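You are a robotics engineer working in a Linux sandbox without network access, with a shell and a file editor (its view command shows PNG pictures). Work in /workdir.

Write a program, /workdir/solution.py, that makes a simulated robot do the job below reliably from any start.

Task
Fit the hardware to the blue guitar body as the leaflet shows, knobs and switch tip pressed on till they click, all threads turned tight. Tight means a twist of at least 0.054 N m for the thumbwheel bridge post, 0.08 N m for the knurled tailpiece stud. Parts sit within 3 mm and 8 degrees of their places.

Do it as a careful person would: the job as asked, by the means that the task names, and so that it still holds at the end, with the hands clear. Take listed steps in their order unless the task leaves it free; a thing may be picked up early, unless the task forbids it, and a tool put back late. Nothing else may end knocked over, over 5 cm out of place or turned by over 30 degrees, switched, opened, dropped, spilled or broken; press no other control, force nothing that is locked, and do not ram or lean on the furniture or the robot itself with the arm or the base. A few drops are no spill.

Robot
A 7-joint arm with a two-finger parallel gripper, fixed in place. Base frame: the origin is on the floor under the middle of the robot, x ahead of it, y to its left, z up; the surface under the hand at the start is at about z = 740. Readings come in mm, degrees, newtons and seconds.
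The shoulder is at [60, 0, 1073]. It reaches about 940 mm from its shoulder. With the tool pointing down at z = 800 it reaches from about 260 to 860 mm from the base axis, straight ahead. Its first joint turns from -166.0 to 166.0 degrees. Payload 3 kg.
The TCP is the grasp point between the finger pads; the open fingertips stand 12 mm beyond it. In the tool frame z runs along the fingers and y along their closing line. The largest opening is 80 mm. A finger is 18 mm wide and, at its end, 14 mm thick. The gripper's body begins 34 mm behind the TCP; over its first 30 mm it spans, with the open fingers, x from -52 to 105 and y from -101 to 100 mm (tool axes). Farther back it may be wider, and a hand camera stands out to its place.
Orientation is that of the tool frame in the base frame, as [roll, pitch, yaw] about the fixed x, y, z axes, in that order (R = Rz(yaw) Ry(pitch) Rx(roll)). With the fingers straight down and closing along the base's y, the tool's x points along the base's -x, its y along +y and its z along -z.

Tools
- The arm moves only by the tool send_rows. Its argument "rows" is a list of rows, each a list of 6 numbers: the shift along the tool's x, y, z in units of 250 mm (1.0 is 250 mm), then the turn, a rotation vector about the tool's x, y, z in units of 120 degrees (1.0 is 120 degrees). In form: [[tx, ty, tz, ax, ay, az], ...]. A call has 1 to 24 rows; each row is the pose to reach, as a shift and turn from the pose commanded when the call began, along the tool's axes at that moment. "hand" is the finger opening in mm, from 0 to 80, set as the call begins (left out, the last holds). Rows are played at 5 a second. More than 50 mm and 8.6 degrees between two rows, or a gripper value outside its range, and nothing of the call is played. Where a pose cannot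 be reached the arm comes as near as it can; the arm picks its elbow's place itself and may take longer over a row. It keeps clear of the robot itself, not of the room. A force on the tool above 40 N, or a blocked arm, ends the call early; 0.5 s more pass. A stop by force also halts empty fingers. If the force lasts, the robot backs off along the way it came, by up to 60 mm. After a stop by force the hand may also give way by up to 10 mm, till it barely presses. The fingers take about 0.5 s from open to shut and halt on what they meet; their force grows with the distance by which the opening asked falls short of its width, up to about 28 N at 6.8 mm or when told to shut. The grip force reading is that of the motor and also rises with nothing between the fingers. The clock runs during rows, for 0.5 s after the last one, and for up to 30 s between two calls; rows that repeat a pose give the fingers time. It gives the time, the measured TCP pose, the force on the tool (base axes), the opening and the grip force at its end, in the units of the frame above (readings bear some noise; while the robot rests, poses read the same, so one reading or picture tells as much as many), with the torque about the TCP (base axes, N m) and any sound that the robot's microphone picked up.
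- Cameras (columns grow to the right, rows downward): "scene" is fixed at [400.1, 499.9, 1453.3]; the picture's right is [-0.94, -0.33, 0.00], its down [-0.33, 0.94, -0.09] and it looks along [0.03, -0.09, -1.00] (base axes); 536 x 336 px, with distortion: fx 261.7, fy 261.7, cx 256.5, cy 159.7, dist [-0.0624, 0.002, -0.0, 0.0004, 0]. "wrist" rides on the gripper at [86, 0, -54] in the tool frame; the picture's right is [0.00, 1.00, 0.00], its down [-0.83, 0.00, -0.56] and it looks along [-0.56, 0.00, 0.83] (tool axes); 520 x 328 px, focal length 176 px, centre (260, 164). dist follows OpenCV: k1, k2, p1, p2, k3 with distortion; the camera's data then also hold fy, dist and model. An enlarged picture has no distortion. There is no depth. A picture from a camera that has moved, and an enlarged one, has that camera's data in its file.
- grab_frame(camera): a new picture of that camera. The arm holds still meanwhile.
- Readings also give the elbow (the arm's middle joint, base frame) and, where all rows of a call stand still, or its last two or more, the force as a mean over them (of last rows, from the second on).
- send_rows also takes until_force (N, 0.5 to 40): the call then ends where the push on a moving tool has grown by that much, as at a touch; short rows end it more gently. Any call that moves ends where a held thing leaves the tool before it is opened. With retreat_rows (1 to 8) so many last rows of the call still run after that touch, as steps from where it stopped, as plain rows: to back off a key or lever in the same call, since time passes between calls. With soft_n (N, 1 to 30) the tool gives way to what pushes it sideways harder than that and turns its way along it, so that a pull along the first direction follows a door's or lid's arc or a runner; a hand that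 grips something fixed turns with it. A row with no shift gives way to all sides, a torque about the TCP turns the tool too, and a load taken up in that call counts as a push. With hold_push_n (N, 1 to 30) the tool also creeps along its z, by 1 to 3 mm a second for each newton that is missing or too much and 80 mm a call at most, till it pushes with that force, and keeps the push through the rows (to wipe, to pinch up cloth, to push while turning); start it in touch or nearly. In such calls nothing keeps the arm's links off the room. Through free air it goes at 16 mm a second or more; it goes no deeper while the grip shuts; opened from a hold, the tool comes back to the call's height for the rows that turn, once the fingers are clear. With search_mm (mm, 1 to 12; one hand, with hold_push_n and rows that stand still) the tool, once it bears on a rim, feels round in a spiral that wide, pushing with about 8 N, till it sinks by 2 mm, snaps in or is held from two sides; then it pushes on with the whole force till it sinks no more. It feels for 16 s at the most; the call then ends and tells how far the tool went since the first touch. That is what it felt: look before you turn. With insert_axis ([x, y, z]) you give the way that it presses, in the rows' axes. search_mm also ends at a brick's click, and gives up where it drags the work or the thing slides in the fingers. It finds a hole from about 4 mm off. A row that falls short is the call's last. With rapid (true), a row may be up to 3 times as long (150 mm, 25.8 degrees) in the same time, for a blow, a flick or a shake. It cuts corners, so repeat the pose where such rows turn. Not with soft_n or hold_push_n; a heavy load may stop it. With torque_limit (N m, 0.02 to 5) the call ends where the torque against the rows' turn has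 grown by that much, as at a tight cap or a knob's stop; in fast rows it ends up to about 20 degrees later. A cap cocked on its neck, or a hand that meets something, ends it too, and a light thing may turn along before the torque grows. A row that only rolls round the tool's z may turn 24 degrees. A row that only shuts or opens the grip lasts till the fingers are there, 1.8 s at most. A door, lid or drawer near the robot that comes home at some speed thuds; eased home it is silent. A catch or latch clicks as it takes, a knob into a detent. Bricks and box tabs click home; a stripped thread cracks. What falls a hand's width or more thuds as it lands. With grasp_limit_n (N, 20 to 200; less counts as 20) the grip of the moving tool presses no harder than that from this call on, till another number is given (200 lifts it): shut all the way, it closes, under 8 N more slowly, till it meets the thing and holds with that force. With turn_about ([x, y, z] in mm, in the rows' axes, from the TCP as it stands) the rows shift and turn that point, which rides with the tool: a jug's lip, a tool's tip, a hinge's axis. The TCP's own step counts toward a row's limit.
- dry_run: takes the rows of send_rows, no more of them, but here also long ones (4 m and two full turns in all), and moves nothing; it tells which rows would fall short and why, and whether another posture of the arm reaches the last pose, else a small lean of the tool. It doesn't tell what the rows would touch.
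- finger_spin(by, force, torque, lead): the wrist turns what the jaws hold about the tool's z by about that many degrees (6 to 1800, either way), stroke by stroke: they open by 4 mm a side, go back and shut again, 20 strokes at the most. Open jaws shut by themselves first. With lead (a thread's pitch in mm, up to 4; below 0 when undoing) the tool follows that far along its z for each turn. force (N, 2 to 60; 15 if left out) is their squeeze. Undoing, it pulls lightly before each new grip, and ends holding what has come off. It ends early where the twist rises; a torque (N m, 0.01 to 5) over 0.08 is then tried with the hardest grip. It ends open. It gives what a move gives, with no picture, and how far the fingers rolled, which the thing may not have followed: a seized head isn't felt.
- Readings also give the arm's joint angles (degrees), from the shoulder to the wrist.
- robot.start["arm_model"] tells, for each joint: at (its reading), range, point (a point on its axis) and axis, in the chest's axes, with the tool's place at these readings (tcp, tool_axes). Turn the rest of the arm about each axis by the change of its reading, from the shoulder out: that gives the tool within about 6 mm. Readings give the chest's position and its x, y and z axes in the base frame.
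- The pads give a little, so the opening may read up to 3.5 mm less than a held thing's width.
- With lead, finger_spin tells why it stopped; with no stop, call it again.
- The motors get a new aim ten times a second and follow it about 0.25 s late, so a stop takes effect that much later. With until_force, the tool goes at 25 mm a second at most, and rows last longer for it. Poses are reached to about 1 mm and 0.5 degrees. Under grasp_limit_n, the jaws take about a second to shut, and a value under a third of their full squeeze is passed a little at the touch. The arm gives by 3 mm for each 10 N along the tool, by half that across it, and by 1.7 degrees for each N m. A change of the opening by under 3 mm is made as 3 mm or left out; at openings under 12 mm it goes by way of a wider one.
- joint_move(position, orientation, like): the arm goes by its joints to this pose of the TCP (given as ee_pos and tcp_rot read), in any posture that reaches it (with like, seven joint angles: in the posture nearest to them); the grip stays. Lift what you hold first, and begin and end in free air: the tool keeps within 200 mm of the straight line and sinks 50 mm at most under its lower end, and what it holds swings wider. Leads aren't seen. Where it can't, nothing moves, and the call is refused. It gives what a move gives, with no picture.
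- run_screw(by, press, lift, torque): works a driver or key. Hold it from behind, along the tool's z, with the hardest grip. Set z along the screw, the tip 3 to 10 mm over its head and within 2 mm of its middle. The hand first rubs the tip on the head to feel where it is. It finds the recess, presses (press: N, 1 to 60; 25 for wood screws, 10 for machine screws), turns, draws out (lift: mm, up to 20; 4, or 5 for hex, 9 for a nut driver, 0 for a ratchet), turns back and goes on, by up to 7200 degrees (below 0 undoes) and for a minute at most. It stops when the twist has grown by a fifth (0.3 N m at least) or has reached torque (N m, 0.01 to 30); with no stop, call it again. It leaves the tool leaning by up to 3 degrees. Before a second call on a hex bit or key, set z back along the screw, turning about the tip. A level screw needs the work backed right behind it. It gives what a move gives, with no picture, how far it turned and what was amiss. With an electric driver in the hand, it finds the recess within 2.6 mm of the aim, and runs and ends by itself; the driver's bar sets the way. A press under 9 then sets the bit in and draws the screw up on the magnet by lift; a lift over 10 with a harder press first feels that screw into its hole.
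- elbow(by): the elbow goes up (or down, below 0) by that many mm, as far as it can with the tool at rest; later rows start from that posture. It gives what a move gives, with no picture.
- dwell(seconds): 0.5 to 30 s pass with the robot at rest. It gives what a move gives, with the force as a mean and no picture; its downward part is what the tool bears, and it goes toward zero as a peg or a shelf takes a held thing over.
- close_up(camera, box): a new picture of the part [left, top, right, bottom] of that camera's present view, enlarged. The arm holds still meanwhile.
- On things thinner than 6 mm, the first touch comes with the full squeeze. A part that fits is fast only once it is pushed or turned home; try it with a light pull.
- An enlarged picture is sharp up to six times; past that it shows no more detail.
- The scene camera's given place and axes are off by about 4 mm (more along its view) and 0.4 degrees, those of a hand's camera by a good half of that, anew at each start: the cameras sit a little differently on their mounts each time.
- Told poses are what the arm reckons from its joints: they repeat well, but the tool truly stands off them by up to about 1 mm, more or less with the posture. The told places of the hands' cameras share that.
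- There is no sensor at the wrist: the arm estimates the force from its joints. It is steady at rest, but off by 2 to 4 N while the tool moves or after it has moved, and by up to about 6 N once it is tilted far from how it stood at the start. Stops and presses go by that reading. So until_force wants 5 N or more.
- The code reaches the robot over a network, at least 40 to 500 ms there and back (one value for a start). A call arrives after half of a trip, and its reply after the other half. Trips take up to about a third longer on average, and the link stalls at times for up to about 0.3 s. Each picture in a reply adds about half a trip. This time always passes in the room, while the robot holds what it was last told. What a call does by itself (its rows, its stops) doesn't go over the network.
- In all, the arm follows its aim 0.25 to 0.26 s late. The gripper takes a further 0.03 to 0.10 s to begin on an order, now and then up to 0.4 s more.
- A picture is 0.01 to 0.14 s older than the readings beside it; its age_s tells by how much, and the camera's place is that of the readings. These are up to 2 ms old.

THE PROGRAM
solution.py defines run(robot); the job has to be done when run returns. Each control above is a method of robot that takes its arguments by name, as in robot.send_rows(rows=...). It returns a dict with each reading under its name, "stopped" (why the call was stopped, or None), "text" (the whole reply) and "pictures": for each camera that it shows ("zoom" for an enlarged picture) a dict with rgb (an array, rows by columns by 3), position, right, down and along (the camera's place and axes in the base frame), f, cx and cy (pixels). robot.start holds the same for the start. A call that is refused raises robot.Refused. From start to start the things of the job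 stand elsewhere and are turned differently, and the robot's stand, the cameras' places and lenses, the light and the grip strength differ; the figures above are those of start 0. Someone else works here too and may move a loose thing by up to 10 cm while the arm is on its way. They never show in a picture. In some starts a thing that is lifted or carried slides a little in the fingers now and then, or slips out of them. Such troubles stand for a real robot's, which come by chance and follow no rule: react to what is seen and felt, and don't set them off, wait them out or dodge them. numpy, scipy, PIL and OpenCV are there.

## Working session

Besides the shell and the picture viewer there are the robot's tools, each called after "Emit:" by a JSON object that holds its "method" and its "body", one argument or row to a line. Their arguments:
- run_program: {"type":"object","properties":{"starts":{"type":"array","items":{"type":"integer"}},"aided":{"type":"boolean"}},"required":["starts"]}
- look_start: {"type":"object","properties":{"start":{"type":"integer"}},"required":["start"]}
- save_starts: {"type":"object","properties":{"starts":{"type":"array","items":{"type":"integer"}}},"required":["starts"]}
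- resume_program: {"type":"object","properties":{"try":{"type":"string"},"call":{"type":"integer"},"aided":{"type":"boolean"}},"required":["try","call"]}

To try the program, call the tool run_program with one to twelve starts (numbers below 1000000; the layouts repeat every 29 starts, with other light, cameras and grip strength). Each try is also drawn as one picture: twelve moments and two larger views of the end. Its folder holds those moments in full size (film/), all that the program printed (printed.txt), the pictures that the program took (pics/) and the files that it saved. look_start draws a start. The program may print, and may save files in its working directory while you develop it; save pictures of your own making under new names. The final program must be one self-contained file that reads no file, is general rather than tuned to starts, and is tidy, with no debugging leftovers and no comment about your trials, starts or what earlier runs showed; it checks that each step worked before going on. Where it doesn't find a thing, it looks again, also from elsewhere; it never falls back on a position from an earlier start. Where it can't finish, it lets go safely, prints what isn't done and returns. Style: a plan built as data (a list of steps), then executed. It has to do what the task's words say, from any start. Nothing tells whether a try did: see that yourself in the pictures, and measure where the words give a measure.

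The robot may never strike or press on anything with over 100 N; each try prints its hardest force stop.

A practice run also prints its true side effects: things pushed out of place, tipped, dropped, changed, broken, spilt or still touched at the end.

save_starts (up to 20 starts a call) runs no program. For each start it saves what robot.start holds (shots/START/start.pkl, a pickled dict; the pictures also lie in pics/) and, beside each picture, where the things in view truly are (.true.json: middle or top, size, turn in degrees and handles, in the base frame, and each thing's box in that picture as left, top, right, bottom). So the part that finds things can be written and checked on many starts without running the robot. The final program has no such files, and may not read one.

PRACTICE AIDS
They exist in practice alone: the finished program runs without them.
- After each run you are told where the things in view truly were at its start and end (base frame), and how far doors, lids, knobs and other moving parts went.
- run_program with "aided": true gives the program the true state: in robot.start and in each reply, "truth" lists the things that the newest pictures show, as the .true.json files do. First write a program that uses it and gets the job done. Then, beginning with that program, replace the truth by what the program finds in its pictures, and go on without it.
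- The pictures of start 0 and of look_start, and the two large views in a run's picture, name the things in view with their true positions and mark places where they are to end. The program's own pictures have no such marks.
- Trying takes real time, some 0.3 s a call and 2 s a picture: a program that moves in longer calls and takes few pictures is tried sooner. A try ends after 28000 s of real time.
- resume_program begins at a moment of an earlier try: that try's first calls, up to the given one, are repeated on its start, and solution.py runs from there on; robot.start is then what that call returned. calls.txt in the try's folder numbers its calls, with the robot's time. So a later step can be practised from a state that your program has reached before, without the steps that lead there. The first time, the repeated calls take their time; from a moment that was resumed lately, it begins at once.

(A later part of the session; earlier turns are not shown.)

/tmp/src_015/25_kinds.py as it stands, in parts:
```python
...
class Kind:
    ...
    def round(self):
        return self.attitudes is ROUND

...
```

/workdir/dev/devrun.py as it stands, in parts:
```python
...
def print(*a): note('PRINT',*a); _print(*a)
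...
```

Emit:
{"method": "run_program", "body": {
  "starts": [0,1,2,3,5,6,8,10,13,15,16,18]
}}

```text
start 0: the program ran to its end; ended at 2046 s after 1022 calls; force stops 0; side effects: none; picture: runs/016_start0/film.png
truly, at the start (base frame, mm): blue guitar body middle [457.0, 379.0, 771.0], turned -44.0 degrees; cream humbucker middle [638.0, 144.0, 763.0], turned -45.0 degrees; pickup ring middle [719.0, 226.0, 752.0], turned -45.0 degrees; black humbucker middle [708.0, 111.0, 763.0], turned 25.0 degrees; pickup ring middle [814.0, 160.0, 752.0], turned -171.0 degrees; guitar bridge middle [353.0, 666.0, 746.0], turned 177.0 degrees; gold tailpiece middle [232.0, 738.0, 755.0], turned -142.0 degrees; switch washer middle [590.0, 88.0, 758.0], turned -45.0 degrees; thumbwheel bridge post middle [172.0, 455.0, 752.0], turned 22.0 degrees; knurled tailpiece stud middle [232.0, 646.0, 761.0], turned -58.0 degrees; thumbwheel bridge post middle [238.0, 575.0, 758.0], turned 71.0 degrees; knurled tailpiece stud middle [118.0, 513.0, 761.0], turned -52.0 degrees; gold volume knob middle [65.0, 560.0, 756.0], turned -175.0 degrees; black tone knob middle [190.0, 509.0, 756.0], turned 28.0 degrees; gold volume knob middle [93.0, 611.0, 756.0], turned -37.0 degrees; black tone knob middle [155.0, 570.0, 756.0], turned -120.0 degrees
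truly, at the end (base frame, mm): blue guitar body middle [457.0, 378.0, 771.0], turned -44.0 degrees; cream humbucker middle [523.0, 318.0, 780.0], turned 136.0 degrees; pickup ring middle [454.0, 385.0, 787.0], turned 137.0 degrees; black humbucker middle [454.0, 384.0, 780.0], turned -43.0 degrees; pickup ring middle [523.0, 317.0, 787.0], turned 136.0 degrees; guitar bridge middle [424.0, 414.0, 795.0], turned -44.0 degrees; gold tailpiece middle [389.0, 446.0, 792.0], turned -44.0 degrees; switch washer middle [623.0, 350.0, 785.0], turned 23.0 degrees; thumbwheel bridge post middle [450.0, 440.0, 789.0], turned -174.0 degrees; knurled tailpiece stud middle [361.0, 417.0, 787.0], turned 100.0 degrees; thumbwheel bridge post middle [398.0, 387.0, 789.0], turned 15.0 degrees; knurled tailpiece stud middle [418.0, 476.0, 787.0], turned 116.0 degrees; black tone knob middle [317.0, 403.0, 793.0], turned -136.0 degrees; switch tip middle [623.0, 350.0, 801.0], turned 11.0 degrees; bridge parts board middle [194.0, 613.0, 748.0], turned -46.0 degrees; hardware leaflet middle [657.0, 626.0, 873.0], turned -37.0 degrees
Trouble: the black knob does not show under the fingers.
The black knob is not where it was.
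All the hardware is fitted.

start 1: the program ran to its end; ended at 1610 s after 823 calls; force stops 1, the hardest at 40 N; side effects: none; picture: runs/016_start1/film.png
truly, at the start (base frame, mm): blue guitar body middle [385.0, 444.0, 771.0], turned -45.0 degrees; cream humbucker middle [567.0, 215.0, 763.0], turned -45.0 degrees; pickup ring middle [648.0, 317.0, 752.0], turned -54.0 degrees; black humbucker middle [730.0, 205.0, 760.0], turned 155.0 degrees; pickup ring middle [571.0, 75.0, 749.0], turned 83.0 degrees; guitar bridge middle [170.0, 622.0, 755.0], turned 42.0 degrees; gold tailpiece middle [233.0, 713.0, 763.0], turned 32.0 degrees; switch washer middle [520.0, 159.0, 758.0], turned -45.0 degrees; thumbwheel bridge post middle [151.0, 596.0, 761.0], turned -124.0 degrees; knurled tailpiece stud middle [121.0, 747.0, 761.0], turned 18.0 degrees; thumbwheel bridge post middle [131.0, 797.0, 747.0], turned -104.0 degrees; knurled tailpiece stud middle [184.0, 800.0, 761.0], turned 68.0 degrees; gold volume knob middle [32.0, 655.0, 756.0], turned -58.0 degrees; black tone knob middle [71.0, 620.0, 756.0], turned -60.0 degrees; gold volume knob middle [94.0, 675.0, 756.0], turned -48.0 degrees; black tone knob middle [119.0, 541.0, 747.0], turned -47.0 degrees
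truly, at the end (base frame, mm): blue guitar body middle [383.0, 444.0, 771.0], turned -45.0 degrees; cream humbucker middle [448.0, 384.0, 780.0], turned -45.0 degrees; pickup ring middle [382.0, 451.0, 787.0], turned 136.0 degrees; black humbucker middle [382.0, 450.0, 780.0], turned 135.0 degrees; pickup ring middle [448.0, 383.0, 787.0], turned -45.0 degrees; guitar bridge middle [170.0, 622.0, 755.0], turned 42.0 degrees; gold tailpiece middle [233.0, 713.0, 763.0], turned 32.0 degrees; switch washer middle [520.0, 159.0, 758.0], turned -45.0 degrees; thumbwheel bridge post middle [377.0, 506.0, 789.0], turned 46.0 degrees; knurled tailpiece stud middle [346.0, 542.0, 787.0], turned -69.0 degrees; thumbwheel bridge post middle [313.0, 608.0, 791.0], turned 143.0 degrees; knurled tailpiece stud middle [288.0, 484.0, 787.0], turned 83.0 degrees; gold volume knob middle [32.0, 655.0, 756.0], turned -58.0 degrees; black tone knob middle [71.0, 620.0, 756.0], turned -60.0 degrees; gold volume knob middle [94.0, 675.0, 756.0], turned -48.0 degrees; black tone knob middle [119.0, 541.0, 747.0], turned -47.0 degrees
Trouble: the fingers did not get a proper hold of the ring.
The ring is not where it was.
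Trouble: the fingers did not get a proper hold of the ring.
Trouble: there is no clear way.
Trouble: there is no clear way.
Trouble: there is no clear way.
Trouble: there is no clear way.
Trouble: there is no clear way.
Trouble: the things on the bench could not be made out.
Trouble: the things on the bench could not be made out.
Trouble: joint_move was refused: it found no way there; nothing moved.
Trouble: there is no clear way.
Not done: post, bridge, tailpiece, gold knob, gold knob, black knob, black knob, washer, tip.

start 2: the program did not end by itself; ended at 657 s after 337 calls; force stops 0; side effects: none; picture: runs/016_start2/film.png
truly, at the start (base frame, mm): blue guitar body middle [424.0, 406.0, 771.0], turned -42.0 degrees; cream humbucker middle [558.0, 137.0, 763.0], turned -44.0 degrees; pickup ring middle [638.0, 220.0, 752.0], turned -44.0 degrees; black humbucker middle [661.0, 75.0, 762.0], turned -55.0 degrees; pickup ring middle [757.0, 184.0, 750.0], turned -140.0 degrees; guitar bridge middle [169.0, 642.0, 760.0], turned 84.0 degrees; gold tailpiece middle [213.0, 758.0, 754.0], turned -31.0 degrees; switch washer middle [512.0, 80.0, 758.0], turned -44.0 degrees; thumbwheel bridge post middle [21.0, 593.0, 761.0], turned -1.0 degrees; knurled tailpiece stud middle [201.0, 523.0, 752.0], turned -34.0 degrees; thumbwheel bridge post middle [265.0, 640.0, 761.0], turned -106.0 degrees; knurled tailpiece stud middle [-6.0, 563.0, 752.0], turned 41.0 degrees; gold volume knob middle [41.0, 557.0, 756.0], turned -45.0 degrees; black tone knob middle [113.0, 460.0, 752.0], turned 51.0 degrees; gold volume knob middle [74.0, 590.0, 756.0], turned -45.0 degrees; black tone knob middle [114.0, 707.0, 752.0], turned 100.0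 degrees
truly, at the end (base frame, mm): blue guitar body middle [423.0, 406.0, 771.0], turned -42.0 degrees; cream humbucker middle [492.0, 349.0, 780.0], turned 139.0 degrees; pickup ring middle [421.0, 413.0, 787.0], turned 138.0 degrees; black humbucker middle [421.0, 412.0, 780.0], turned 138.0 degrees; pickup ring middle [492.0, 349.0, 787.0], turned 139.0 degrees; guitar bridge middle [169.0, 642.0, 760.0], turned 84.0 degrees; gold tailpiece middle [213.0, 758.0, 754.0], turned -31.0 degrees; switch washer middle [512.0, 80.0, 758.0], turned -44.0 degrees; thumbwheel bridge post middle [21.0, 593.0, 761.0], turned -1.0 degrees; knurled tailpiece stud middle [248.0, 495.0, 796.0], turned -90.0 degrees; thumbwheel bridge post middle [265.0, 640.0, 761.0], turned -106.0 degrees; knurled tailpiece stud middle [381.0, 503.0, 787.0], turned -68.0 degrees; gold volume knob middle [41.0, 557.0, 756.0], turned -45.0 degrees; black tone knob middle [113.0, 460.0, 752.0], turned 51.0 degrees; gold volume knob middle [74.0, 590.0, 756.0], turned -45.0 degrees; black tone knob middle [114.0, 707.0, 752.0], turned 100.0 degrees

start 3: the program ran to its end; ended at 2106 s after 1111 calls; force stops 0; side effects: none; picture: runs/016_start3/film.png
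truly, at the start (base frame, mm): blue guitar body middle [377.0, 359.0, 771.0], turned 133.0 degrees; cream humbucker middle [532.0, 109.0, 763.0], turned -45.0 degrees; pickup ring middle [613.0, 190.0, 752.0], turned -45.0 degrees; black humbucker middle [583.0, 58.0, 763.0], turned -45.0 degrees; pickup ring middle [700.0, 154.0, 752.0], turned 42.0 degrees; guitar bridge middle [226.0, 614.0, 759.0], turned 111.0 degrees; gold tailpiece middle [106.0, 697.0, 756.0], turned 62.0 degrees; switch washer middle [484.0, 53.0, 758.0], turned -45.0 degrees; thumbwheel bridge post middle [86.0, 606.0, 761.0], turned 38.0 degrees; knurled tailpiece stud middle [75.0, 558.0, 761.0], turned -172.0 degrees; thumbwheel bridge post middle [140.0, 610.0, 761.0], turned 164.0 degrees; knurled tailpiece stud middle [-27.0, 522.0, 761.0], turned 113.0 degrees; gold volume knob middle [24.0, 487.0, 756.0], turned 76.0 degrees; black tone knob middle [174.0, 697.0, 756.0], turned -68.0 degrees; gold volume knob middle [85.0, 512.0, 756.0], turned 134.0 degrees; black tone knob middle [28.0, 586.0, 756.0], turned 177.0 degrees
truly, at the end (base frame, mm): blue guitar body middle [376.0, 358.0, 771.0], turned 132.0 degrees; cream humbucker middle [314.0, 422.0, 780.0], turned -48.0 degrees; pickup ring middle [314.0, 422.0, 787.0], turned -48.0 degrees; black humbucker middle [377.0, 353.0, 780.0], turned -48.0 degrees; pickup ring middle [377.0, 353.0, 787.0], turned 133.0 degrees; guitar bridge middle [407.0, 321.0, 795.0], turned -47.0 degrees; gold tailpiece middle [438.0, 285.0, 792.0], turned 133.0 degrees; switch washer middle [212.0, 396.0, 785.0], turned 71.0 degrees; thumbwheel bridge post middle [433.0, 346.0, 789.0], turned 128.0 degrees; knurled tailpiece stud middle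 [408.0, 258.0, 787.0], turned 18.0 degrees; thumbwheel bridge post middle [379.0, 296.0, 789.0], turned -48.0 degrees; knurled tailpiece stud middle [469.0, 313.0, 787.0], turned 73.0 degrees; gold volume knob middle [513.0, 391.0, 793.0], turned -59.0 degrees; black tone knob middle [514.0, 325.0, 793.0], turned -124.0 degrees; gold volume knob middle [465.0, 378.0, 793.0], turned -164.0 degrees; black tone knob middle [558.0, 335.0, 793.0], turned 143.0 degrees
Trouble: the stud does not show under the fingers.
The stud is not where it was.
Trouble: joint_move was refused: it found no way there; nothing moved.
Trouble: joint_move was refused: it found no way there; nothing moved.
Trouble: joint_move was refused: it found no way there; nothing moved.
All the hardware is fitted.

start 5: the program ran to its end; ended at 2927 s after 1477 calls; force stops 1, the hardest at 40 N; side effects: none; picture: runs/016_start5/film.png
truly, at the start (base frame, mm): blue guitar body middle [448.0, 365.0, 771.0], turned 143.0 degrees; cream humbucker middle [638.0, 144.0, 763.0], turned -45.0 degrees; pickup ring middle [719.0, 226.0, 752.0], turned -45.0 degrees; black humbucker middle [720.0, 75.0, 763.0], turned -64.0 degrees; pickup ring middle [804.0, 170.0, 752.0], turned -87.0 degrees; guitar bridge middle [295.0, 639.0, 763.0], turned -57.0 degrees; gold tailpiece middle [248.0, 756.0, 755.0], turned -67.0 degrees; switch washer middle [591.0, 88.0, 758.0], turned -45.0 degrees; knurled tailpiece stud middle [186.0, 694.0, 761.0], turned -124.0 degrees; thumbwheel bridge post middle [58.0, 584.0, 752.0], turned 50.0 degrees; knurled tailpiece stud middle [206.0, 670.0, 761.0], turned 24.0 degrees; gold volume knob middle [118.0, 609.0, 756.0], turned 102.0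 degrees; black tone knob middle [115.0, 504.0, 752.0], turned 132.0 degrees; gold volume knob middle [188.0, 465.0, 752.0], turned 40.0 degrees; black tone knob middle [187.0, 548.0, 756.0], turned -45.0 degrees; bridge parts board middle [214.0, 617.0, 748.0], turned -45.0 degrees
truly, at the end (base frame, mm): blue guitar body middle [446.0, 365.0, 771.0], turned 143.0 degrees; cream humbucker middle [374.0, 418.0, 780.0], turned -37.0 degrees; pickup ring middle [448.0, 360.0, 787.0], turned -37.0 degrees; black humbucker middle [448.0, 360.0, 780.0], turned -37.0 degrees; pickup ring middle [374.0, 418.0, 787.0], turned -37.0 degrees; guitar bridge middle [483.0, 335.0, 795.0], turned -37.0 degrees; gold tailpiece middle [520.0, 305.0, 792.0], turned 143.0 degrees; switch washer middle [278.0, 374.0, 785.0], turned 59.0 degrees; thumbwheel bridge post middle [505.0, 364.0, 789.0], turned 156.0 degrees; knurled tailpiece stud middle [496.0, 273.0, 787.0], turned -124.0 degrees; thumbwheel bridge post middle [460.0, 305.0, 789.0], turned -163.0 degrees; knurled tailpiece stud middle [546.0, 338.0, 787.0], turned 85.0 degrees; gold volume knob middle [531.0, 401.0, 793.0], turned -39.0 degrees; black tone knob middle [630.0, 376.0, 793.0], turned 64.0 degrees; gold volume knob middle [575.0, 423.0, 793.0], turned 1.0 degrees; black tone knob middle [588.0, 358.0, 793.0], turned -104.0 degrees
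Trouble: the hand has no room at the seat of the bridge.
Trouble: the hand has no room at the seat of the bridge.
Trouble: joint_move was refused: it found no way there; nothing moved.
Trouble: joint_move was refused: it found no way there; nothing moved.
Trouble: joint_move was refused: it found no way there; nothing moved.
Trouble: joint_move was refused: it found no way there; nothing moved.
Trouble: joint_move was refused: it found no way there; nothing moved.
Trouble: joint_move was refused: it found no way there; nothing moved.
Trouble: the gold knob slipped out of the fingers.
The gold knob is not where it was.
Trouble: the hand has no room at the seat of the washer.
All the hardware is fitted.

start 6: the program ran to its end; ended at 1970 s after 986 calls; force stops 0; side effects: none; picture: runs/016_start6/film.png
truly, at the start (base frame, mm): blue guitar body middle [591.0, 385.0, 771.0], turned -50.0 degrees; cream humbucker middle [771.0, 111.0, 763.0], turned 47.0 degrees; pickup ring middle [825.0, 190.0, 752.0], turned -45.0 degrees; black humbucker middle [808.0, 22.0, 763.0], turned 76.0 degrees; pickup ring middle [677.0, 33.0, 752.0], turned 155.0 degrees; guitar bridge middle [402.0, 647.0, 761.0], turned 120.0 degrees; gold tailpiece middle [370.0, 683.0, 760.0], turned -51.0 degrees; switch washer middle [697.0, 53.0, 758.0], turned -45.0 degrees; thumbwheel bridge post middle [218.0, 471.0, 752.0], turned 137.0 degrees; knurled tailpiece stud middle [264.0, 565.0, 761.0], turned -14.0 degrees; thumbwheel bridge post middle [282.0, 511.0, 761.0], turned 32.0 degrees; knurled tailpiece stud middle [344.0, 720.0, 752.0], turned 169.0 degrees; gold volume knob middle [191.0, 554.0, 756.0], turned -5.0 degrees; black tone knob middle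 [230.0, 615.0, 751.0], turned 126.0 degrees; gold volume knob middle [312.0, 473.0, 756.0], turned 147.0 degrees; black tone knob middle [286.0, 639.0, 756.0], turned -53.0 degrees
truly, at the end (base frame, mm): blue guitar body middle [590.0, 385.0, 771.0], turned -50.0 degrees; cream humbucker middle [649.0, 318.0, 780.0], turned -50.0 degrees; pickup ring middle [589.0, 392.0, 787.0], turned 130.0 degrees; black humbucker middle [589.0, 392.0, 780.0], turned -50.0 degrees; pickup ring middle [649.0, 318.0, 787.0], turned -50.0 degrees; guitar bridge middle [562.0, 423.0, 795.0], turned 130.0 degrees; gold tailpiece middle [531.0, 460.0, 792.0], turned -50.0 degrees; switch washer middle [752.0, 339.0, 785.0], turned -106.0 degrees; thumbwheel bridge post middle [590.0, 447.0, 789.0], turned -48.0 degrees; knurled tailpiece stud middle [562.0, 487.0, 787.0], turned 152.0 degrees; thumbwheel bridge post middle [533.0, 400.0, 789.0], turned 159.0 degrees; knurled tailpiece stud middle [499.0, 434.0, 787.0], turned 77.0 degrees; gold volume knob middle [452.0, 358.0, 793.0], turned -102.0 degrees; black tone knob middle [409.0, 415.0, 793.0], turned -43.0 degrees; gold volume knob middle [500.0, 369.0, 793.0], turned -33.0 degrees; black tone knob middle [454.0, 424.0, 793.0], turned -49.0 degrees
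All the hardware is fitted.

start 8: the program ran to its end; ended at 1937 s after 1083 calls; force stops 1, the hardest at 40 N; side effects: none; picture: runs/016_start8/film.png
truly, at the start (base frame, mm): blue guitar body middle [494.0, 426.0, 771.0], turned -47.0 degrees; cream humbucker middle [660.0, 213.0, 763.0], turned -68.0 degrees; pickup ring middle [754.0, 261.0, 752.0], turned -45.0 degrees; black humbucker middle [761.0, 147.0, 763.0], turned 63.0 degrees; pickup ring middle [871.0, 205.0, 751.0], turned 66.0 degrees; guitar bridge middle [213.0, 731.0, 754.0], turned 29.0 degrees; gold tailpiece middle [316.0, 752.0, 758.0], turned -16.0 degrees; switch washer middle [626.0, 124.0, 758.0], turned -45.0 degrees; thumbwheel bridge post middle [206.0, 624.0, 761.0], turned -55.0 degrees; knurled tailpiece stud middle [253.0, 535.0, 752.0], turned 76.0 degrees; thumbwheel bridge post middle [358.0, 704.0, 761.0], turned 175.0 degrees; knurled tailpiece stud middle [269.0, 670.0, 761.0], turned 137.0 degrees; gold volume knob middle [157.0, 686.0, 752.0], turned -126.0 degrees; black tone knob middle [125.0, 565.0, 752.0], turned 3.0 degrees; gold volume knob middle [94.0, 621.0, 751.0], turned 54.0 degrees; black tone knob middle [239.0, 585.0, 756.0], turned 36.0 degrees
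truly, at the end (base frame, mm): blue guitar body middle [493.0, 426.0, 771.0], turned -46.0 degrees; cream humbucker middle [557.0, 364.0, 780.0], turned 134.0 degrees; pickup ring middle [492.0, 432.0, 787.0], turned 134.0 degrees; black humbucker middle [491.0, 432.0, 780.0], turned -46.0 degrees; pickup ring middle [557.0, 363.0, 787.0], turned 134.0 degrees; guitar bridge middle [461.0, 463.0, 795.0], turned -46.0 degrees; gold tailpiece middle [429.0, 498.0, 792.0], turned -47.0 degrees; switch washer middle [657.0, 391.0, 785.0], turned 141.0 degrees; thumbwheel bridge post middle [434.0, 437.0, 789.0], turned 19.0 degrees; knurled tailpiece stud middle [399.0, 469.0, 787.0], turned -114.0 degrees; thumbwheel bridge post middle [488.0, 488.0, 789.0], turned -110.0 degrees; knurled tailpiece stud middle [458.0, 526.0, 787.0], turned 110.0 degrees; black tone knob middle [309.0, 445.0, 793.0], turned 93.0 degrees; switch tip middle [657.0, 391.0, 801.0], turned 75.0 degrees; bridge parts board middle [250.0, 653.0, 748.0], turned -45.0 degrees; hardware leaflet middle [645.0, 746.0, 873.0], turned -52.0 degrees
Trouble: the bridge does not sit as it should.
Trouble: there is no clear way.
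Trouble: the fingers did not get a proper hold of the tip.
All the hardware is fitted.

start 10: the program ran to its end; ended at 1942 s after 1055 calls; force stops 0; side effects: none; picture: runs/016_start10/film.png
truly, at the start (base frame, mm): blue guitar body middle [359.0, -359.0, 771.0], turned -135.0 degrees; cream humbucker middle [-56.0, -535.0, 760.0], turned 138.0 degrees; pickup ring middle [199.0, -596.0, 752.0], turned 3.0 degrees; black humbucker middle [115.0, -642.0, 763.0], turned -141.0 degrees; pickup ring middle [144.0, -729.0, 750.0], turned -35.0 degrees; guitar bridge middle [610.0, -22.0, 753.0], turned 59.0 degrees; gold tailpiece middle [693.0, -111.0, 757.0], turned -49.0 degrees; switch washer middle [53.0, -484.0, 758.0], turned -135.0 degrees; thumbwheel bridge post middle [624.0, -253.0, 761.0], turned 98.0 degrees; knurled tailpiece stud middle [700.0, -202.0, 752.0], turned 161.0 degrees; thumbwheel bridge post middle [573.0, -143.0, 761.0], turned 117.0 degrees; knurled tailpiece stud middle [610.0, -217.0, 761.0], turned -42.0 degrees; gold volume knob middle [550.0, 28.0, 756.0], turned 46.0 degrees; black tone knob middle [528.0, -19.0, 756.0], turned 121.0 degrees; gold volume knob middle [481.0, -105.0, 756.0], turned -102.0 degrees; black tone knob middle [661.0, -97.0, 756.0], turned -164.0 degrees
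truly, at the end (base frame, mm): blue guitar body middle [357.0, -358.0, 771.0], turned -135.0 degrees; cream humbucker middle [297.0, -423.0, 780.0], turned -135.0 degrees; pickup ring middle [364.0, -357.0, 787.0], turned -134.0 degrees; black humbucker middle [364.0, -356.0, 780.0], turned 45.0 degrees; pickup ring middle [297.0, -424.0, 787.0], turned 45.0 degrees; guitar bridge middle [393.0, -326.0, 795.0], turned 45.0 degrees; gold tailpiece middle [427.0, -293.0, 792.0], turned -135.0 degrees; switch washer middle [327.0, -523.0, 785.0], turned -166.0 degrees; thumbwheel bridge post middle [367.0, -300.0, 789.0], turned -160.0 degrees; knurled tailpiece stud middle [456.0, -321.0, 787.0], turned 133.0 degrees; thumbwheel bridge post middle [419.0, -352.0, 789.0], turned -64.0 degrees; knurled tailpiece stud middle [398.0, -263.0, 787.0], turned 124.0 degrees; gold volume knob middle [317.0, -223.0, 793.0], turned 62.0 degrees; black tone knob middle [371.0, -175.0, 793.0], turned 77.0 degrees; gold volume knob middle [333.0, -270.0, 793.0], turned 148.0 degrees; black tone knob middle [384.0, -219.0, 793.0], turned -105.0 degrees
Trouble: the tailpiece does not slide onto its studs.
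Trouble: the tailpiece slipped out of the fingers.
The tailpiece is not where it was.
All the hardware is fitted.

start 13: the program ran to its end; ended at 1303 s after 822 calls; force stops 0; side effects: none; picture: runs/016_start13/film.png
truly, at the start (base frame, mm): blue guitar body middle [337.0, 354.0, 771.0], turned -43.0 degrees; cream humbucker middle [549.0, -52.0, 760.0], turned 136.0 degrees; pickup ring middle [532.0, 153.0, 752.0], turned 125.0 degrees; black humbucker middle [606.0, 23.0, 763.0], turned 21.0 degrees; pickup ring middle [653.0, 195.0, 752.0], turned -65.0 degrees; guitar bridge middle [148.0, 568.0, 755.0], turned -142.0 degrees; gold tailpiece middle [144.0, 709.0, 755.0], turned -45.0 degrees; switch washer middle [479.0, 43.0, 758.0], turned -46.0 degrees; thumbwheel bridge post middle [200.0, 664.0, 761.0], turned -118.0 degrees; knurled tailpiece stud middle [64.0, 503.0, 761.0], turned -1.0 degrees; thumbwheel bridge post middle [203.0, 715.0, 747.0], turned 22.0 degrees; knurled tailpiece stud middle [116.0, 438.0, 752.0], turned 169.0 degrees; gold volume knob middle [-9.0, 535.0, 756.0], turned 0.0 degrees; black tone knob middle [68.0, 658.0, 753.0], turned 63.0 degrees; gold volume knob middle [239.0, 626.0, 756.0], turned 138.0 degrees; black tone knob middle [111.0, 496.0, 756.0], turned -140.0 degrees
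truly, at the end (base frame, mm): blue guitar body middle [337.0, 354.0, 771.0], turned -43.0 degrees; cream humbucker middle [511.0, 38.0, 768.0], turned -20.0 degrees; pickup ring middle [532.0, 153.0, 752.0], turned 125.0 degrees; black humbucker middle [334.0, 360.0, 780.0], turned -43.0 degrees; pickup ring middle [652.0, 196.0, 752.0], turned -65.0 degrees; guitar bridge middle [148.0, 568.0, 755.0], turned -142.0 degrees; gold tailpiece middle [144.0, 709.0, 755.0], turned -45.0 degrees; switch washer middle [478.0, 44.0, 758.0], turned -42.0 degrees; thumbwheel bridge post middle [200.0, 664.0, 761.0], turned -118.0 degrees; knurled tailpiece stud middle [64.0, 503.0, 761.0], turned -1.0 degrees; thumbwheel bridge post middle [203.0, 715.0, 747.0], turned 22.0 degrees; knurled tailpiece stud middle [116.0, 438.0, 752.0], turned 169.0 degrees; gold volume knob middle [-9.0, 535.0, 756.0], turned 0.0 degrees; black tone knob middle [68.0, 658.0, 753.0], turned 63.0 degrees; gold volume knob middle [239.0, 626.0, 756.0], turned 138.0 degrees; black tone knob middle [111.0, 496.0, 756.0], turned -140.0 degrees
Trouble: the cream humbucker slipped out of the fingers.
The cream humbucker is not where it was.
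Trouble: no cream humbucker can be found.
Trouble: no cream humbucker can be found.
Trouble: no cream humbucker can be found.
Trouble: no cream humbucker can be found.
Trouble: the things on the bench could not be made out.
Trouble: the things on the bench could not be made out.
Trouble: no cream humbucker can be found.
Trouble: no cream humbucker can be found.
Not done: cream humbucker, ring, ring, stud, stud, post, post, bridge, tailpiece, gold knob, gold knob, black knob, black knob, washer, tip.

start 15: the program did not end by itself; ended at 660 s after 346 calls; force stops 0; side effects: none; picture: runs/016_start15/film.png
truly, at the start (base frame, mm): blue guitar body middle [326.0, 359.0, 771.0], turned 136.0 degrees; cream humbucker middle [511.0, 141.0, 761.0], turned 30.0 degrees; pickup ring middle [630.0, 209.0, 752.0], turned 140.0 degrees; black humbucker middle [515.0, -29.0, 763.0], turned 42.0 degrees; pickup ring middle [672.0, 121.0, 753.0], turned -49.0 degrees; guitar bridge middle [159.0, 598.0, 762.0], turned -65.0 degrees; gold tailpiece middle [69.0, 634.0, 755.0], turned -119.0 degrees; switch washer middle [487.0, 48.0, 758.0], turned -49.0 degrees; gold volume knob middle [6.0, 522.0, 756.0], turned -45.0 degrees; black tone knob middle [-37.0, 540.0, 756.0], turned 179.0 degrees; gold volume knob middle [302.0, 734.0, 747.0], turned 17.0 degrees; black tone knob middle [97.0, 490.0, 756.0], turned -25.0 degrees; switch tip middle [632.0, 21.0, 745.0], turned 40.0 degrees; pickup parts board middle [588.0, 96.0, 750.0], turned -49.0 degrees
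truly, at the end (base frame, mm): blue guitar body middle [326.0, 358.0, 771.0], turned 136.0 degrees; cream humbucker middle [260.0, 417.0, 780.0], turned -44.0 degrees; pickup ring middle [260.0, 417.0, 787.0], turned 136.0 degrees; black humbucker middle [329.0, 352.0, 780.0], turned 136.0 degrees; pickup ring middle [328.0, 352.0, 787.0], turned -44.0 degrees; guitar bridge middle [159.0, 598.0, 762.0], turned -65.0 degrees; gold tailpiece middle [69.0, 634.0, 755.0], turned -119.0 degrees; switch washer middle [487.0, 48.0, 758.0], turned -49.0 degrees; knurled tailpiece stud middle [365.0, 260.0, 787.0], turned 129.0 degrees; knurled tailpiece stud middle [272.0, 540.0, 796.0], turned 63.0 degrees; gold volume knob middle [6.0, 522.0, 756.0], turned -45.0 degrees; black tone knob middle [-37.0, 540.0, 756.0], turned 179.0 degrees; gold volume knob middle [302.0, 734.0, 747.0], turned 17.0 degrees; black tone knob middle [97.0, 490.0, 756.0], turned -25.0 degrees; switch tip middle [632.0, 21.0, 745.0], turned 40.0 degrees; hardware leaflet middle [626.0, 591.0, 873.0], turned -50.0 degrees

start 16: the program did not end by itself; ended at 1204 s after 616 calls; force stops 0; side effects: none; picture: runs/016_start16/film.png
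truly, at the start (base frame, mm): blue guitar body middle [324.0, -324.0, 771.0], turned -135.0 degrees; cream humbucker middle [104.0, -491.0, 763.0], turned 90.0 degrees; pickup ring middle [166.0, -610.0, 752.0], turned 50.0 degrees; black humbucker middle [14.0, -609.0, 761.0], turned 94.0 degrees; pickup ring middle [117.0, -678.0, 751.0], turned -117.0 degrees; guitar bridge middle [535.0, -124.0, 763.0], turned 23.0 degrees; gold tailpiece middle [630.0, -64.0, 759.0], turned 158.0 degrees; switch washer middle [18.0, -449.0, 758.0], turned -135.0 degrees; thumbwheel bridge post middle [448.0, 1.0, 761.0], turned 55.0 degrees; knurled tailpiece stud middle [623.0, -220.0, 747.0], turned -130.0 degrees; knurled tailpiece stud middle [658.0, -172.0, 752.0], turned 44.0 degrees; gold volume knob middle [486.0, 30.0, 756.0], turned -135.0 degrees; black tone knob middle [416.0, -47.0, 756.0], turned -60.0 degrees; gold volume knob middle [554.0, 25.0, 756.0], turned -13.0 degrees; black tone knob middle [470.0, -77.0, 756.0], turned -73.0 degrees; bridge parts board middle [547.0, -73.0, 748.0], turned -135.0 degrees
truly, at the end (base frame, mm): blue guitar body middle [322.0, -322.0, 771.0], turned -134.0 degrees; cream humbucker middle [261.0, -388.0, 780.0], turned -134.0 degrees; pickup ring middle [329.0, -320.0, 787.0], turned -134.0 degrees; black humbucker middle [329.0, -319.0, 780.0], turned -135.0 degrees; pickup ring middle [261.0, -387.0, 787.0], turned 46.0 degrees; guitar bridge middle [535.0, -124.0, 763.0], turned 23.0 degrees; gold tailpiece middle [630.0, -64.0, 759.0], turned 158.0 degrees; switch washer middle [18.0, -449.0, 758.0], turned -135.0 degrees; thumbwheel bridge post middle [384.0, -315.0, 789.0], turned -160.0 degrees; knurled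 tailpiece stud middle [362.0, -226.0, 787.0], turned -77.0 degrees; thumbwheel bridge post middle [417.0, -218.0, 793.0], turned 72.0 degrees; knurled tailpiece stud middle [420.0, -284.0, 787.0], turned 22.0 degrees; gold volume knob middle [486.0, 30.0, 756.0], turned -135.0 degrees; black tone knob middle [416.0, -47.0, 756.0], turned -60.0 degrees; gold volume knob middle [554.0, 25.0, 756.0], turned -13.0 degrees; black tone knob middle [470.0, -77.0, 756.0], turned -73.0 degrees
Trouble: joint_move was refused: it found no way there; nothing moved.
Trouble: joint_move was refused: it found no way there; nothing moved.
Trouble: joint_move was refused: it found no way there; nothing moved.

start 18: the program ran to its end; ended at 2170 s after 1116 calls; force stops 0; side effects: none; picture: runs/016_start18/film.png
truly, at the start (base frame, mm): blue guitar body middle [499.0, 473.0, 771.0], turned -45.0 degrees; cream humbucker middle [638.0, 215.0, 763.0], turned -45.0 degrees; pickup ring middle [719.0, 296.0, 752.0], turned -45.0 degrees; black humbucker middle [738.0, 151.0, 762.0], turned -148.0 degrees; pickup ring middle [835.0, 264.0, 750.0], turned 151.0 degrees; guitar bridge middle [346.0, 736.0, 755.0], turned 63.0 degrees; gold tailpiece middle [273.0, 787.0, 759.0], turned 145.0 degrees; switch washer middle [591.0, 159.0, 758.0], turned -45.0 degrees; thumbwheel bridge post middle [136.0, 730.0, 752.0], turned 67.0 degrees; knurled tailpiece stud middle [207.0, 691.0, 761.0], turned -15.0 degrees; thumbwheel bridge post middle [80.0, 683.0, 748.0], turned 47.0 degrees; knurled tailpiece stud middle [235.0, 639.0, 761.0], turned -45.0 degrees; gold volume knob middle [211.0, 597.0, 756.0], turned 178.0 degrees; black tone knob middle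 [156.0, 665.0, 756.0], turned -2.0 degrees; gold volume knob middle [262.0, 668.0, 756.0], turned -116.0 degrees; black tone knob middle [58.0, 638.0, 752.0], turned 105.0 degrees
truly, at the end (base frame, mm): blue guitar body middle [498.0, 472.0, 771.0], turned -45.0 degrees; cream humbucker middle [564.0, 412.0, 780.0], turned 136.0 degrees; pickup ring middle [496.0, 478.0, 787.0], turned 135.0 degrees; black humbucker middle [496.0, 479.0, 780.0], turned 135.0 degrees; pickup ring middle [564.0, 412.0, 787.0], turned -44.0 degrees; guitar bridge middle [346.0, 736.0, 755.0], turned 63.0 degrees; gold tailpiece middle [273.0, 787.0, 759.0], turned 145.0 degrees; switch washer middle [591.0, 159.0, 758.0], turned -45.0 degrees; thumbwheel bridge post middle [492.0, 534.0, 789.0], turned 165.0 degrees; knurled tailpiece stud middle [403.0, 512.0, 787.0], turned 161.0 degrees; thumbwheel bridge post middle [323.0, 559.0, 791.0], turned 22.0 degrees; knurled tailpiece stud middle [461.0, 571.0, 787.0], turned -68.0 degrees; gold volume knob middle [211.0, 597.0, 756.0], turned 178.0 degrees; black tone knob middle [156.0, 665.0, 756.0], turned -2.0 degrees; gold volume knob middle [262.0, 668.0, 756.0], turned -116.0 degrees; switch tip middle [606.0, 112.0, 757.0], turned 43.0 degrees
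Trouble: the stud does not show under the fingers.
Trouble: there is no clear way.
Trouble: there is no clear way.
The stud is not where it was.
Trouble: joint_move was refused: it found no way there; nothing moved.
Trouble: joint_move was refused: it found no way there; nothing moved.
Trouble: joint_move was refused: it found no way there; nothing moved.
Trouble: no post can be found.
Trouble: no post can be found.
Trouble: the things on the bench could not be made out.
Trouble: the things on the bench could not be made out.
Trouble: no post can be found.
Trouble: no post can be found.
Not done: post, bridge, tailpiece, gold knob, gold knob, black knob, black knob, washer, tip.
```

```bash
cd /workdir; for s in 2 15 16; do echo "== $s"; ls runs/016_start$s | tr '\n' ' '; tail -3 runs/016_start$s/printed.txt; tail -7 runs/016_start$s/notes.txt | cut -c1-170; tail -2 runs/016_start$s/mycalls.txt | cut -c1-150; done; for s in 0 1 2 3 5 6 8 10 13 15 16 18; do echo -n "$s: "; grep -o "cpu[0-9.]*" runs/016_start$s/mycalls.txt | cut -c4- | sort -rn | head -5 | tr '\n' ' '; grep END runs/016_start$s/notes.txt || echo; done
```

```text
== 2
calls.txt film film.png mycalls.txt notes.txt pics printed.txt solution.py #305 p60 t604 confirm stud [-0 0.4 0.5] [0 -0 -0] 192 257
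#305 p60 t604 STEP 5 stud
#312 p62 t612 inspect stud ([201.7 522.6 752.3] 180 [0.58 0.76 1.92])
#312 p62 t612 pick stud 180 w 14.8 28.8 cost 0.6 tool [0.13 0 -0.99] held [-0.13 0 0.99] [1.7 -0 -9.3] park 180
#317 p63 t626 glance [0.2 0.3 -0] 141 183
#326 p64 t641 grip [0 -0.1 0.2] [-0 0.3 -0] (0.72 0.72)
#337 p66 t656 inspect stud ([248.3 495 795.9] 180 [0.53 0.81 2.01])
#336 t656.0 cpu0.0 dwell {'seconds': 0.5} [178.5, 545.1, 876.7] [179.9, -0.2, -90.0] F[1.3, -0.4, -0.4] w20.5 q[72, 19, 6, 126, -3, 36, -10]  
#337 t656.0 cpu0.0 close_up {} [178.5, 545.1, 876.7] [179.9, -0.2, -90.0] F[1.3, -0.4, -0.4] w20.5 q[72, 19, 6, 126, -3, 36, -10]  
== 15
calls.txt film film.png mycalls.txt notes.txt pics printed.txt solution.py #310 p60 t579 confirm stud [-0.3 -0.2 0.1] [-1.1 0.9 -0] 185 259
#310 p60 t579 STEP 5 stud
#317 p62 t588 inspect stud ([6.7 441.3 751.8] 180 [0.65 0.75 1.96])
#317 p62 t588 pick stud 180 w 14.8 28.8 cost 0.4 tool [-0.01 0.01 -1] held [-0 0 1] [0 -0 -10.1] park 180
#322 p63 t609 glance [-0 0.5 0] 142 187
#333 p64 t634 grip [0.4 0.1 -0.2] [0 1.7 -0] (0.75 0.73)
#346 p66 t659 inspect stud ([273.5 540.4 796.4] 180 [0.63 0.78 2.03])
#345 t659.0 cpu0.0 dwell {'seconds': 0.5} [358.3, 552.1, 876.0] [179.9, 0.1, 134.5] F[-0.4, 0.6, -0.1] w20.5 q[65, 28, -4, 110, 2, 42, 106]  
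#346 t659.0 cpu0.0 close_up {} [358.3, 552.1, 876.0] [179.9, 0.1, 134.5] F[-0.4, 0.6, -0.1] w20.5 q[65, 28, -4, 110, 2, 42, 106]  
== 16
calls.txt film film.png mycalls.txt notes.txt pics printed.txt solution.py Trouble: joint_move was refused: it found no way there; nothing moved.
Trouble: joint_move was refused: it found no way there; nothing moved.
Trouble: joint_move was refused: it found no way there; nothing moved.
#587 p91 t1160 STEP 7 post
#594 p93 t1172 inspect post ([425 -213.1 792.4] 49 [0.49 0.67 1.26])
#594 p93 t1172 pick post 49 w 4 18 cost 0 tool [-0.33 0 -0.94] held [0.5 0 -0.87] [-10.2 -0 25.3] park None
#599 p94 t1179 glance [0 -0.4 -0] 74 88
#604 p94 t1189 at call < swing_to < travel < present < start_thread
#604 p94 t1189 PRINT Trouble: joint_move was refused: it found no way there; nothing moved.
#609 p95 t1196 grip [-1.6 -0 -1.9] [-0 -14.6 -0] (0.21 0.68)
#612 t1201.2 cpu0.0 send_rows {'rows': 1, 'hand': 12.0} [421.6, -225.0, 806.3] [-179.9, 4.3, -44.9] F[2.0, 1.1, 0.2] w12.1 q[-31, 14, -1, 148, 4, 22, 
#613 t1203.5 cpu0.0 send_rows {'rows': 8, 'until_force': 12} [422.0, -224.5, 846.1] [-179.9, 4.3, -44.9] F[1.5, 1.6, -2.9] w12.1 q[-31, 7, -1, 149, 2,
0: 49.0 26.0 7.4 3.1 2.8 #1022 p172 t2046 END cpu 163
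1: 48.5 38.8 25.3 9.3 9.0 #822 p144 t1610 END cpu 211
2: 56.8 7.9 7.1 6.2 2.8 
3: 66.2 25.4 7.5 7.5 5.0 #1108 p195 t2106 END cpu 221
5: 48.7 24.8 10.7 9.0 7.9 #1470 p278 t2927 END cpu 238
6: 71.5 7.3 7.0 4.9 2.7 #986 p168 t1970 END cpu 184
8: 50.6 25.5 6.9 4.8 4.4 #1083 p186 t1937 END cpu 176
10: 71.1 26.1 7.8 5.6 5.1 #1055 p181 t1942 END cpu 198
13: 83.1 66.8 53.0 49.7 49.4 #822 p225 t1303 END cpu 542
15: 53.4 14.6 6.5 3.0 2.7 
16: 51.2 6.5 3.6 3.2 2.9 
18: 50.0 32.1 28.0 11.4 7.8 #1113 p250 t2170 END cpu 248
```

```bash
cd /workdir && grep -h " camera " runs/016_start*/notes.txt | cut -c1-200 | head -12; grep -h " register " runs/016_start*/notes.txt | python -c "
import sys,re,numpy as np
R=np.array([[float(x) for x in re.findall(r'-?[\d.]+',l.split('register')[1])] for l in sys.stdin])
print(len(R),'xy shift pct',np.percentile(np.hypot(R[:,0],R[:,1]),[50,90,99,100]).round(2),'z',np.percentile(R[:,2],[1,10,90,99]),'share',np.percentile(R[:,3]/np.maximum(R[:,4],1),[1,5,10,50]).round(2),'whole',np.percentile(R[:,4],[1,5,10,50]))"
grep -h " confirm " runs/016_start*/notes.txt | python -c "
import sys,re,numpy as np,collections
K=collections.defaultdict(list)
for l in sys.stdin:
    t=l.split('confirm ')[1]; K[t.split(' [')[0]].append([float(x) for x in re.findall(r'-?[\d.]+',t[t.index('['):])])
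for k,R in K.items():
    R=np.array(R); print(k,len(R),'mean',R[:,:3].mean(0).round(1),'max',np.abs(R[:,:6]).max(0),'share',np.percentile(R[:,6]/R[:,7],[0,10,50]).round(2))"; grep -h " twist " runs/016_start*/notes.txt | cut -d' ' -f4- | sort | uniq -c
```

```text
#32 p10 t59 camera [-0.36 0.56 -4.77] [-0.01 0.09 -0.13] [459.1 381.2 784] ((204 295) (123 393) (813 1061) (840 1132) (428 575) (702 992) (590 830))
#33 p10 t58 camera [0.23 0.39 1.47] [-0.06 -0.04 0.03] [387 446 783.6] ((232 299) (151 426) (798 1006) (757 912) (457 573) (739 981) (613 811))
#32 p10 t52 camera [-0.78 1.27 -3.61] [-0.05 0.08 -0.17] [360.2 -361.5 784.1] ((222 295) (120 393) (885 1090) (733 912) (454 572) (670 989) (617 828))
#33 p10 t58 camera [-0.74 -0.43 -1.92] [-0.16 -0.06 -0.38] [338.6 355.4 784] ((246 309) (151 426) (831 1036) (835 999) (409 575) (792 999) (607 827))
#33 p10 t57 camera [0.59 -1.67 3.37] [-0.12 -0.05 0.27] [325.1 356.9 784.1] ((228 283) (150 425) (880 1089) (674 942) (376 591) (684 976) (618 813))
#29 p9 t42 camera [-1.79 -0.84 -5.46] [0.06 0.01 -0.05] [325 -326.4 783.5] ((208 294) (138 393) (679 908) (768 1043) (463 577) (573 841))
#34 p10 t63 camera [0.46 1.4 3.68] [0.17 -0.05 -0] [501.4 474.3 783.5] ((120 266) (98 390) (800 991) (873 1106) (440 573) (754 981) (609 800))
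#32 p10 t59 camera [-1.35 1.11 -5.93] [0.16 -0.05 -0.08] [425.9 407.9 783.9] ((222 302) (127 394) (755 946) (792 1006) (412 571) (744 975) (592 833))
#32 p10 t56 camera [0.64 0.53 -3.09] [-0.08 0.02 0.09] [374.4 357.8 783.2] ((219 295) (120 394) (768 911) (661 846) (404 575) (771 997) (626 821))
#32 p10 t60 camera [0 -3.13 -1.06] [0.25 -0.12 0.17] [446 364 783.7] ((232 288) (145 429) (752 907) (676 843) (392 569) (716 942) (621 828))
#32 p10 t57 camera [-0.62 0.61 -1.44] [0.15 0.04 -0.11] [592.5 386.6 783.2] ((214 285) (118 393) (779 1012) (837 1082) (456 569) (712 980) (607 813))
#34 p10 t56 camera [-0.89 -0.3 -0.78] [-0.17 -0.01 -0.07] [495.1 427.2 783.3] ((226 305) (136 425) (614 1010) (682 940) (354 573) (599 990) (541 820))
295 xy shift pct [0.32 0.77 1.47 2.73] z [-0.6406 -0.32    0.326   0.57  ] share [0.4  0.52 0.55 0.66] whole [145.44 225.7  271.   762.  ]
black humbucker 12 mean [-0.4  0.1  1.3] max [1.2 1.1 2.  0.6 2.4 0.8] share [0.5  0.53 0.56]
cream humbucker 11 mean [-0.   0.1  0.7] max [0.7 1.  1.1 1.3 1.4 0.6] share [0.55 0.56 0.56]
ring 34 mean [ 0.3  0.  -0.3] max [2.7 1.3 1.  1.4 1.2 1.2] share [0.64 0.66 0.74]
stud 21 mean [0.1 0.2 0.4] max [0.6 3.1 1.  1.1 2.5 0. ] share [0.67 0.71 0.73]
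post 15 mean [0.  0.1 0.1] max [0.3 0.4 0.4 1.1 0.3 0. ] share [0.57 0.6  0.67]
bridge 15 mean [ 0.1 -0.2  0.9] max [0.5 1.4 6.3 3.  2.  0.7] share [0.25 0.28 0.57]
tailpiece 12 mean [-0.6  0.2  0.6] max [1.  0.9 1.1 0.3 2.  0.4] share [0.46 0.47 0.54]
gold knob 12 mean [-0. -0.  1.] max [0.2 0.3 1.3 0.9 0.8 0. ] share [0.57 0.62 0.64]
black knob 12 mean [0.  0.  0.9] max [0.3 0.5 1.3 0.7 0.6 0. ] share [0.58 0.65 0.68]
washer 6 mean [-0.2  0.1  0.7] max [0.5 0.5 1.1 1.  1.4 0. ] share [0.76 0.77 0.79]
tip 6 mean [-0.   0.1 -0.2] max [0.3 0.2 0.6 1.6 1.3 0. ] share [0.66 0.68 0.74]
      1 twist None 20
      5 twist the twist at the wrist rose to the torque asked for 0
     15 twist the twist at the wrist rose to the torque asked for 1
     15 twist the twist at the wrist rose to the torque asked for 2
```

```bash
cd /workdir && for s in 3 5 16 18 1 8 13; do echo "== $s"; grep -B2 -E "refused|no clear way|made out" runs/016_start$s/notes.txt | grep -v "PRINT\|^--" | cut -c1-150 | head -9; done
```

```text
== 3
#358 p72 t615 pick stud 89 w 14.8 28.8 cost 1.8 tool [-0.6 0 -0.8] held [0.79 0 -0.61] [-15.5 -0 20.8] park None
#360 p72 t620 at call < swing_to < travel < pick < fetch
#377 p76 t642 pick stud 90 w 14.8 28.8 cost 1.9 tool [-0.6 0 -0.8] held [0.79 0 -0.61] [-15.5 -0 20.8] park None
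#379 p76 t647 at call < swing_to < travel < pick < fetch
#396 p80 t670 pick stud 90 w 14.8 28.8 cost 2 tool [-0.61 0 -0.79] held [0.79 0 -0.61] [-15.5 -0 20.8] park None
#398 p80 t679 at call < swing_to < travel < pick < fetch
== 5
#832 p133 t1724 glance [-0.1 -0 0] 108 166
#838 p133 t1741 at call < swing_to < travel < park < fetch
#862 p138 t1788 pick gold knob 85 w 24.8 38.8 cost 0 tool [-0.53 0 -0.85] held [0.79 0 -0.61] [-7.9 -0 13.6] park 0
#864 p138 t1797 at call < swing_to < travel < pick < fetch
#881 p142 t1826 pick gold knob 85 w 24.8 38.8 cost 0.8 tool [0.82 -0 -0.58] held [-0.5 0 -0.87] [5 -0 16.2] park 0
#883 p142 t1832 at call < swing_to < travel < pick < fetch
#949 p160 t1961 glance [0.1 1.1 0] 183 226
#955 p160 t1977 at call < swing_to < travel < present < press
== 16
#560 p88 t1102 glance [-0.4 -0.4 0] 61 75
#567 p88 t1118 at call < swing_to < travel < present < start_thread
#599 p94 t1179 glance [0 -0.4 -0] 74 88
#604 p94 t1189 at call < swing_to < travel < present < start_thread
== 18
#322 p63 t628 at pick < fetch < carry_out < _carry2
#560 p94 t1146 glance [0.1 -0.2 0] 81 142
#566 p94 t1160 at call < swing_to < travel < park < fetch
#599 p102 t1243 glance [-0.1 0.2 0] 104 141
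#605 p102 t1256 at call < swing_to < travel < park < fetch
#633 p108 t1308 glance [0.1 0.3 -0] 89 135
#640 p108 t1322 at call < swing_to < travel < park < fetch
#935 p198 t1862 at find < fetch < carry_out < _carry2
== 1
#562 p94 t1108 glance [0.1 -0.1 -0] 72 120
#566 p94 t1116 at route < travel < park < fetch < carry_out
#595 p100 t1157 glance [-0 0.1 0] 98 133
#599 p100 t1167 at route < travel < park < fetch < carry_out
#627 p106 t1229 glance [-0.2 0 0] 98 135
#631 p106 t1239 at route < travel < park < fetch < carry_out
#701 p125 t1398 glance [0.1 -0 0] 87 138
#706 p125 t1409 at route < travel < park < fetch < carry_out
#735 p131 t1456 glance [0 0.2 -0] 90 136
== 8
#796 p130 t1481 glance [0 0.3 0] 136 166
#800 p130 t1489 at route < travel < park < fetch < carry_out
== 13
#636 p174 t963 at find < fetch < carry_out < _carry2
```

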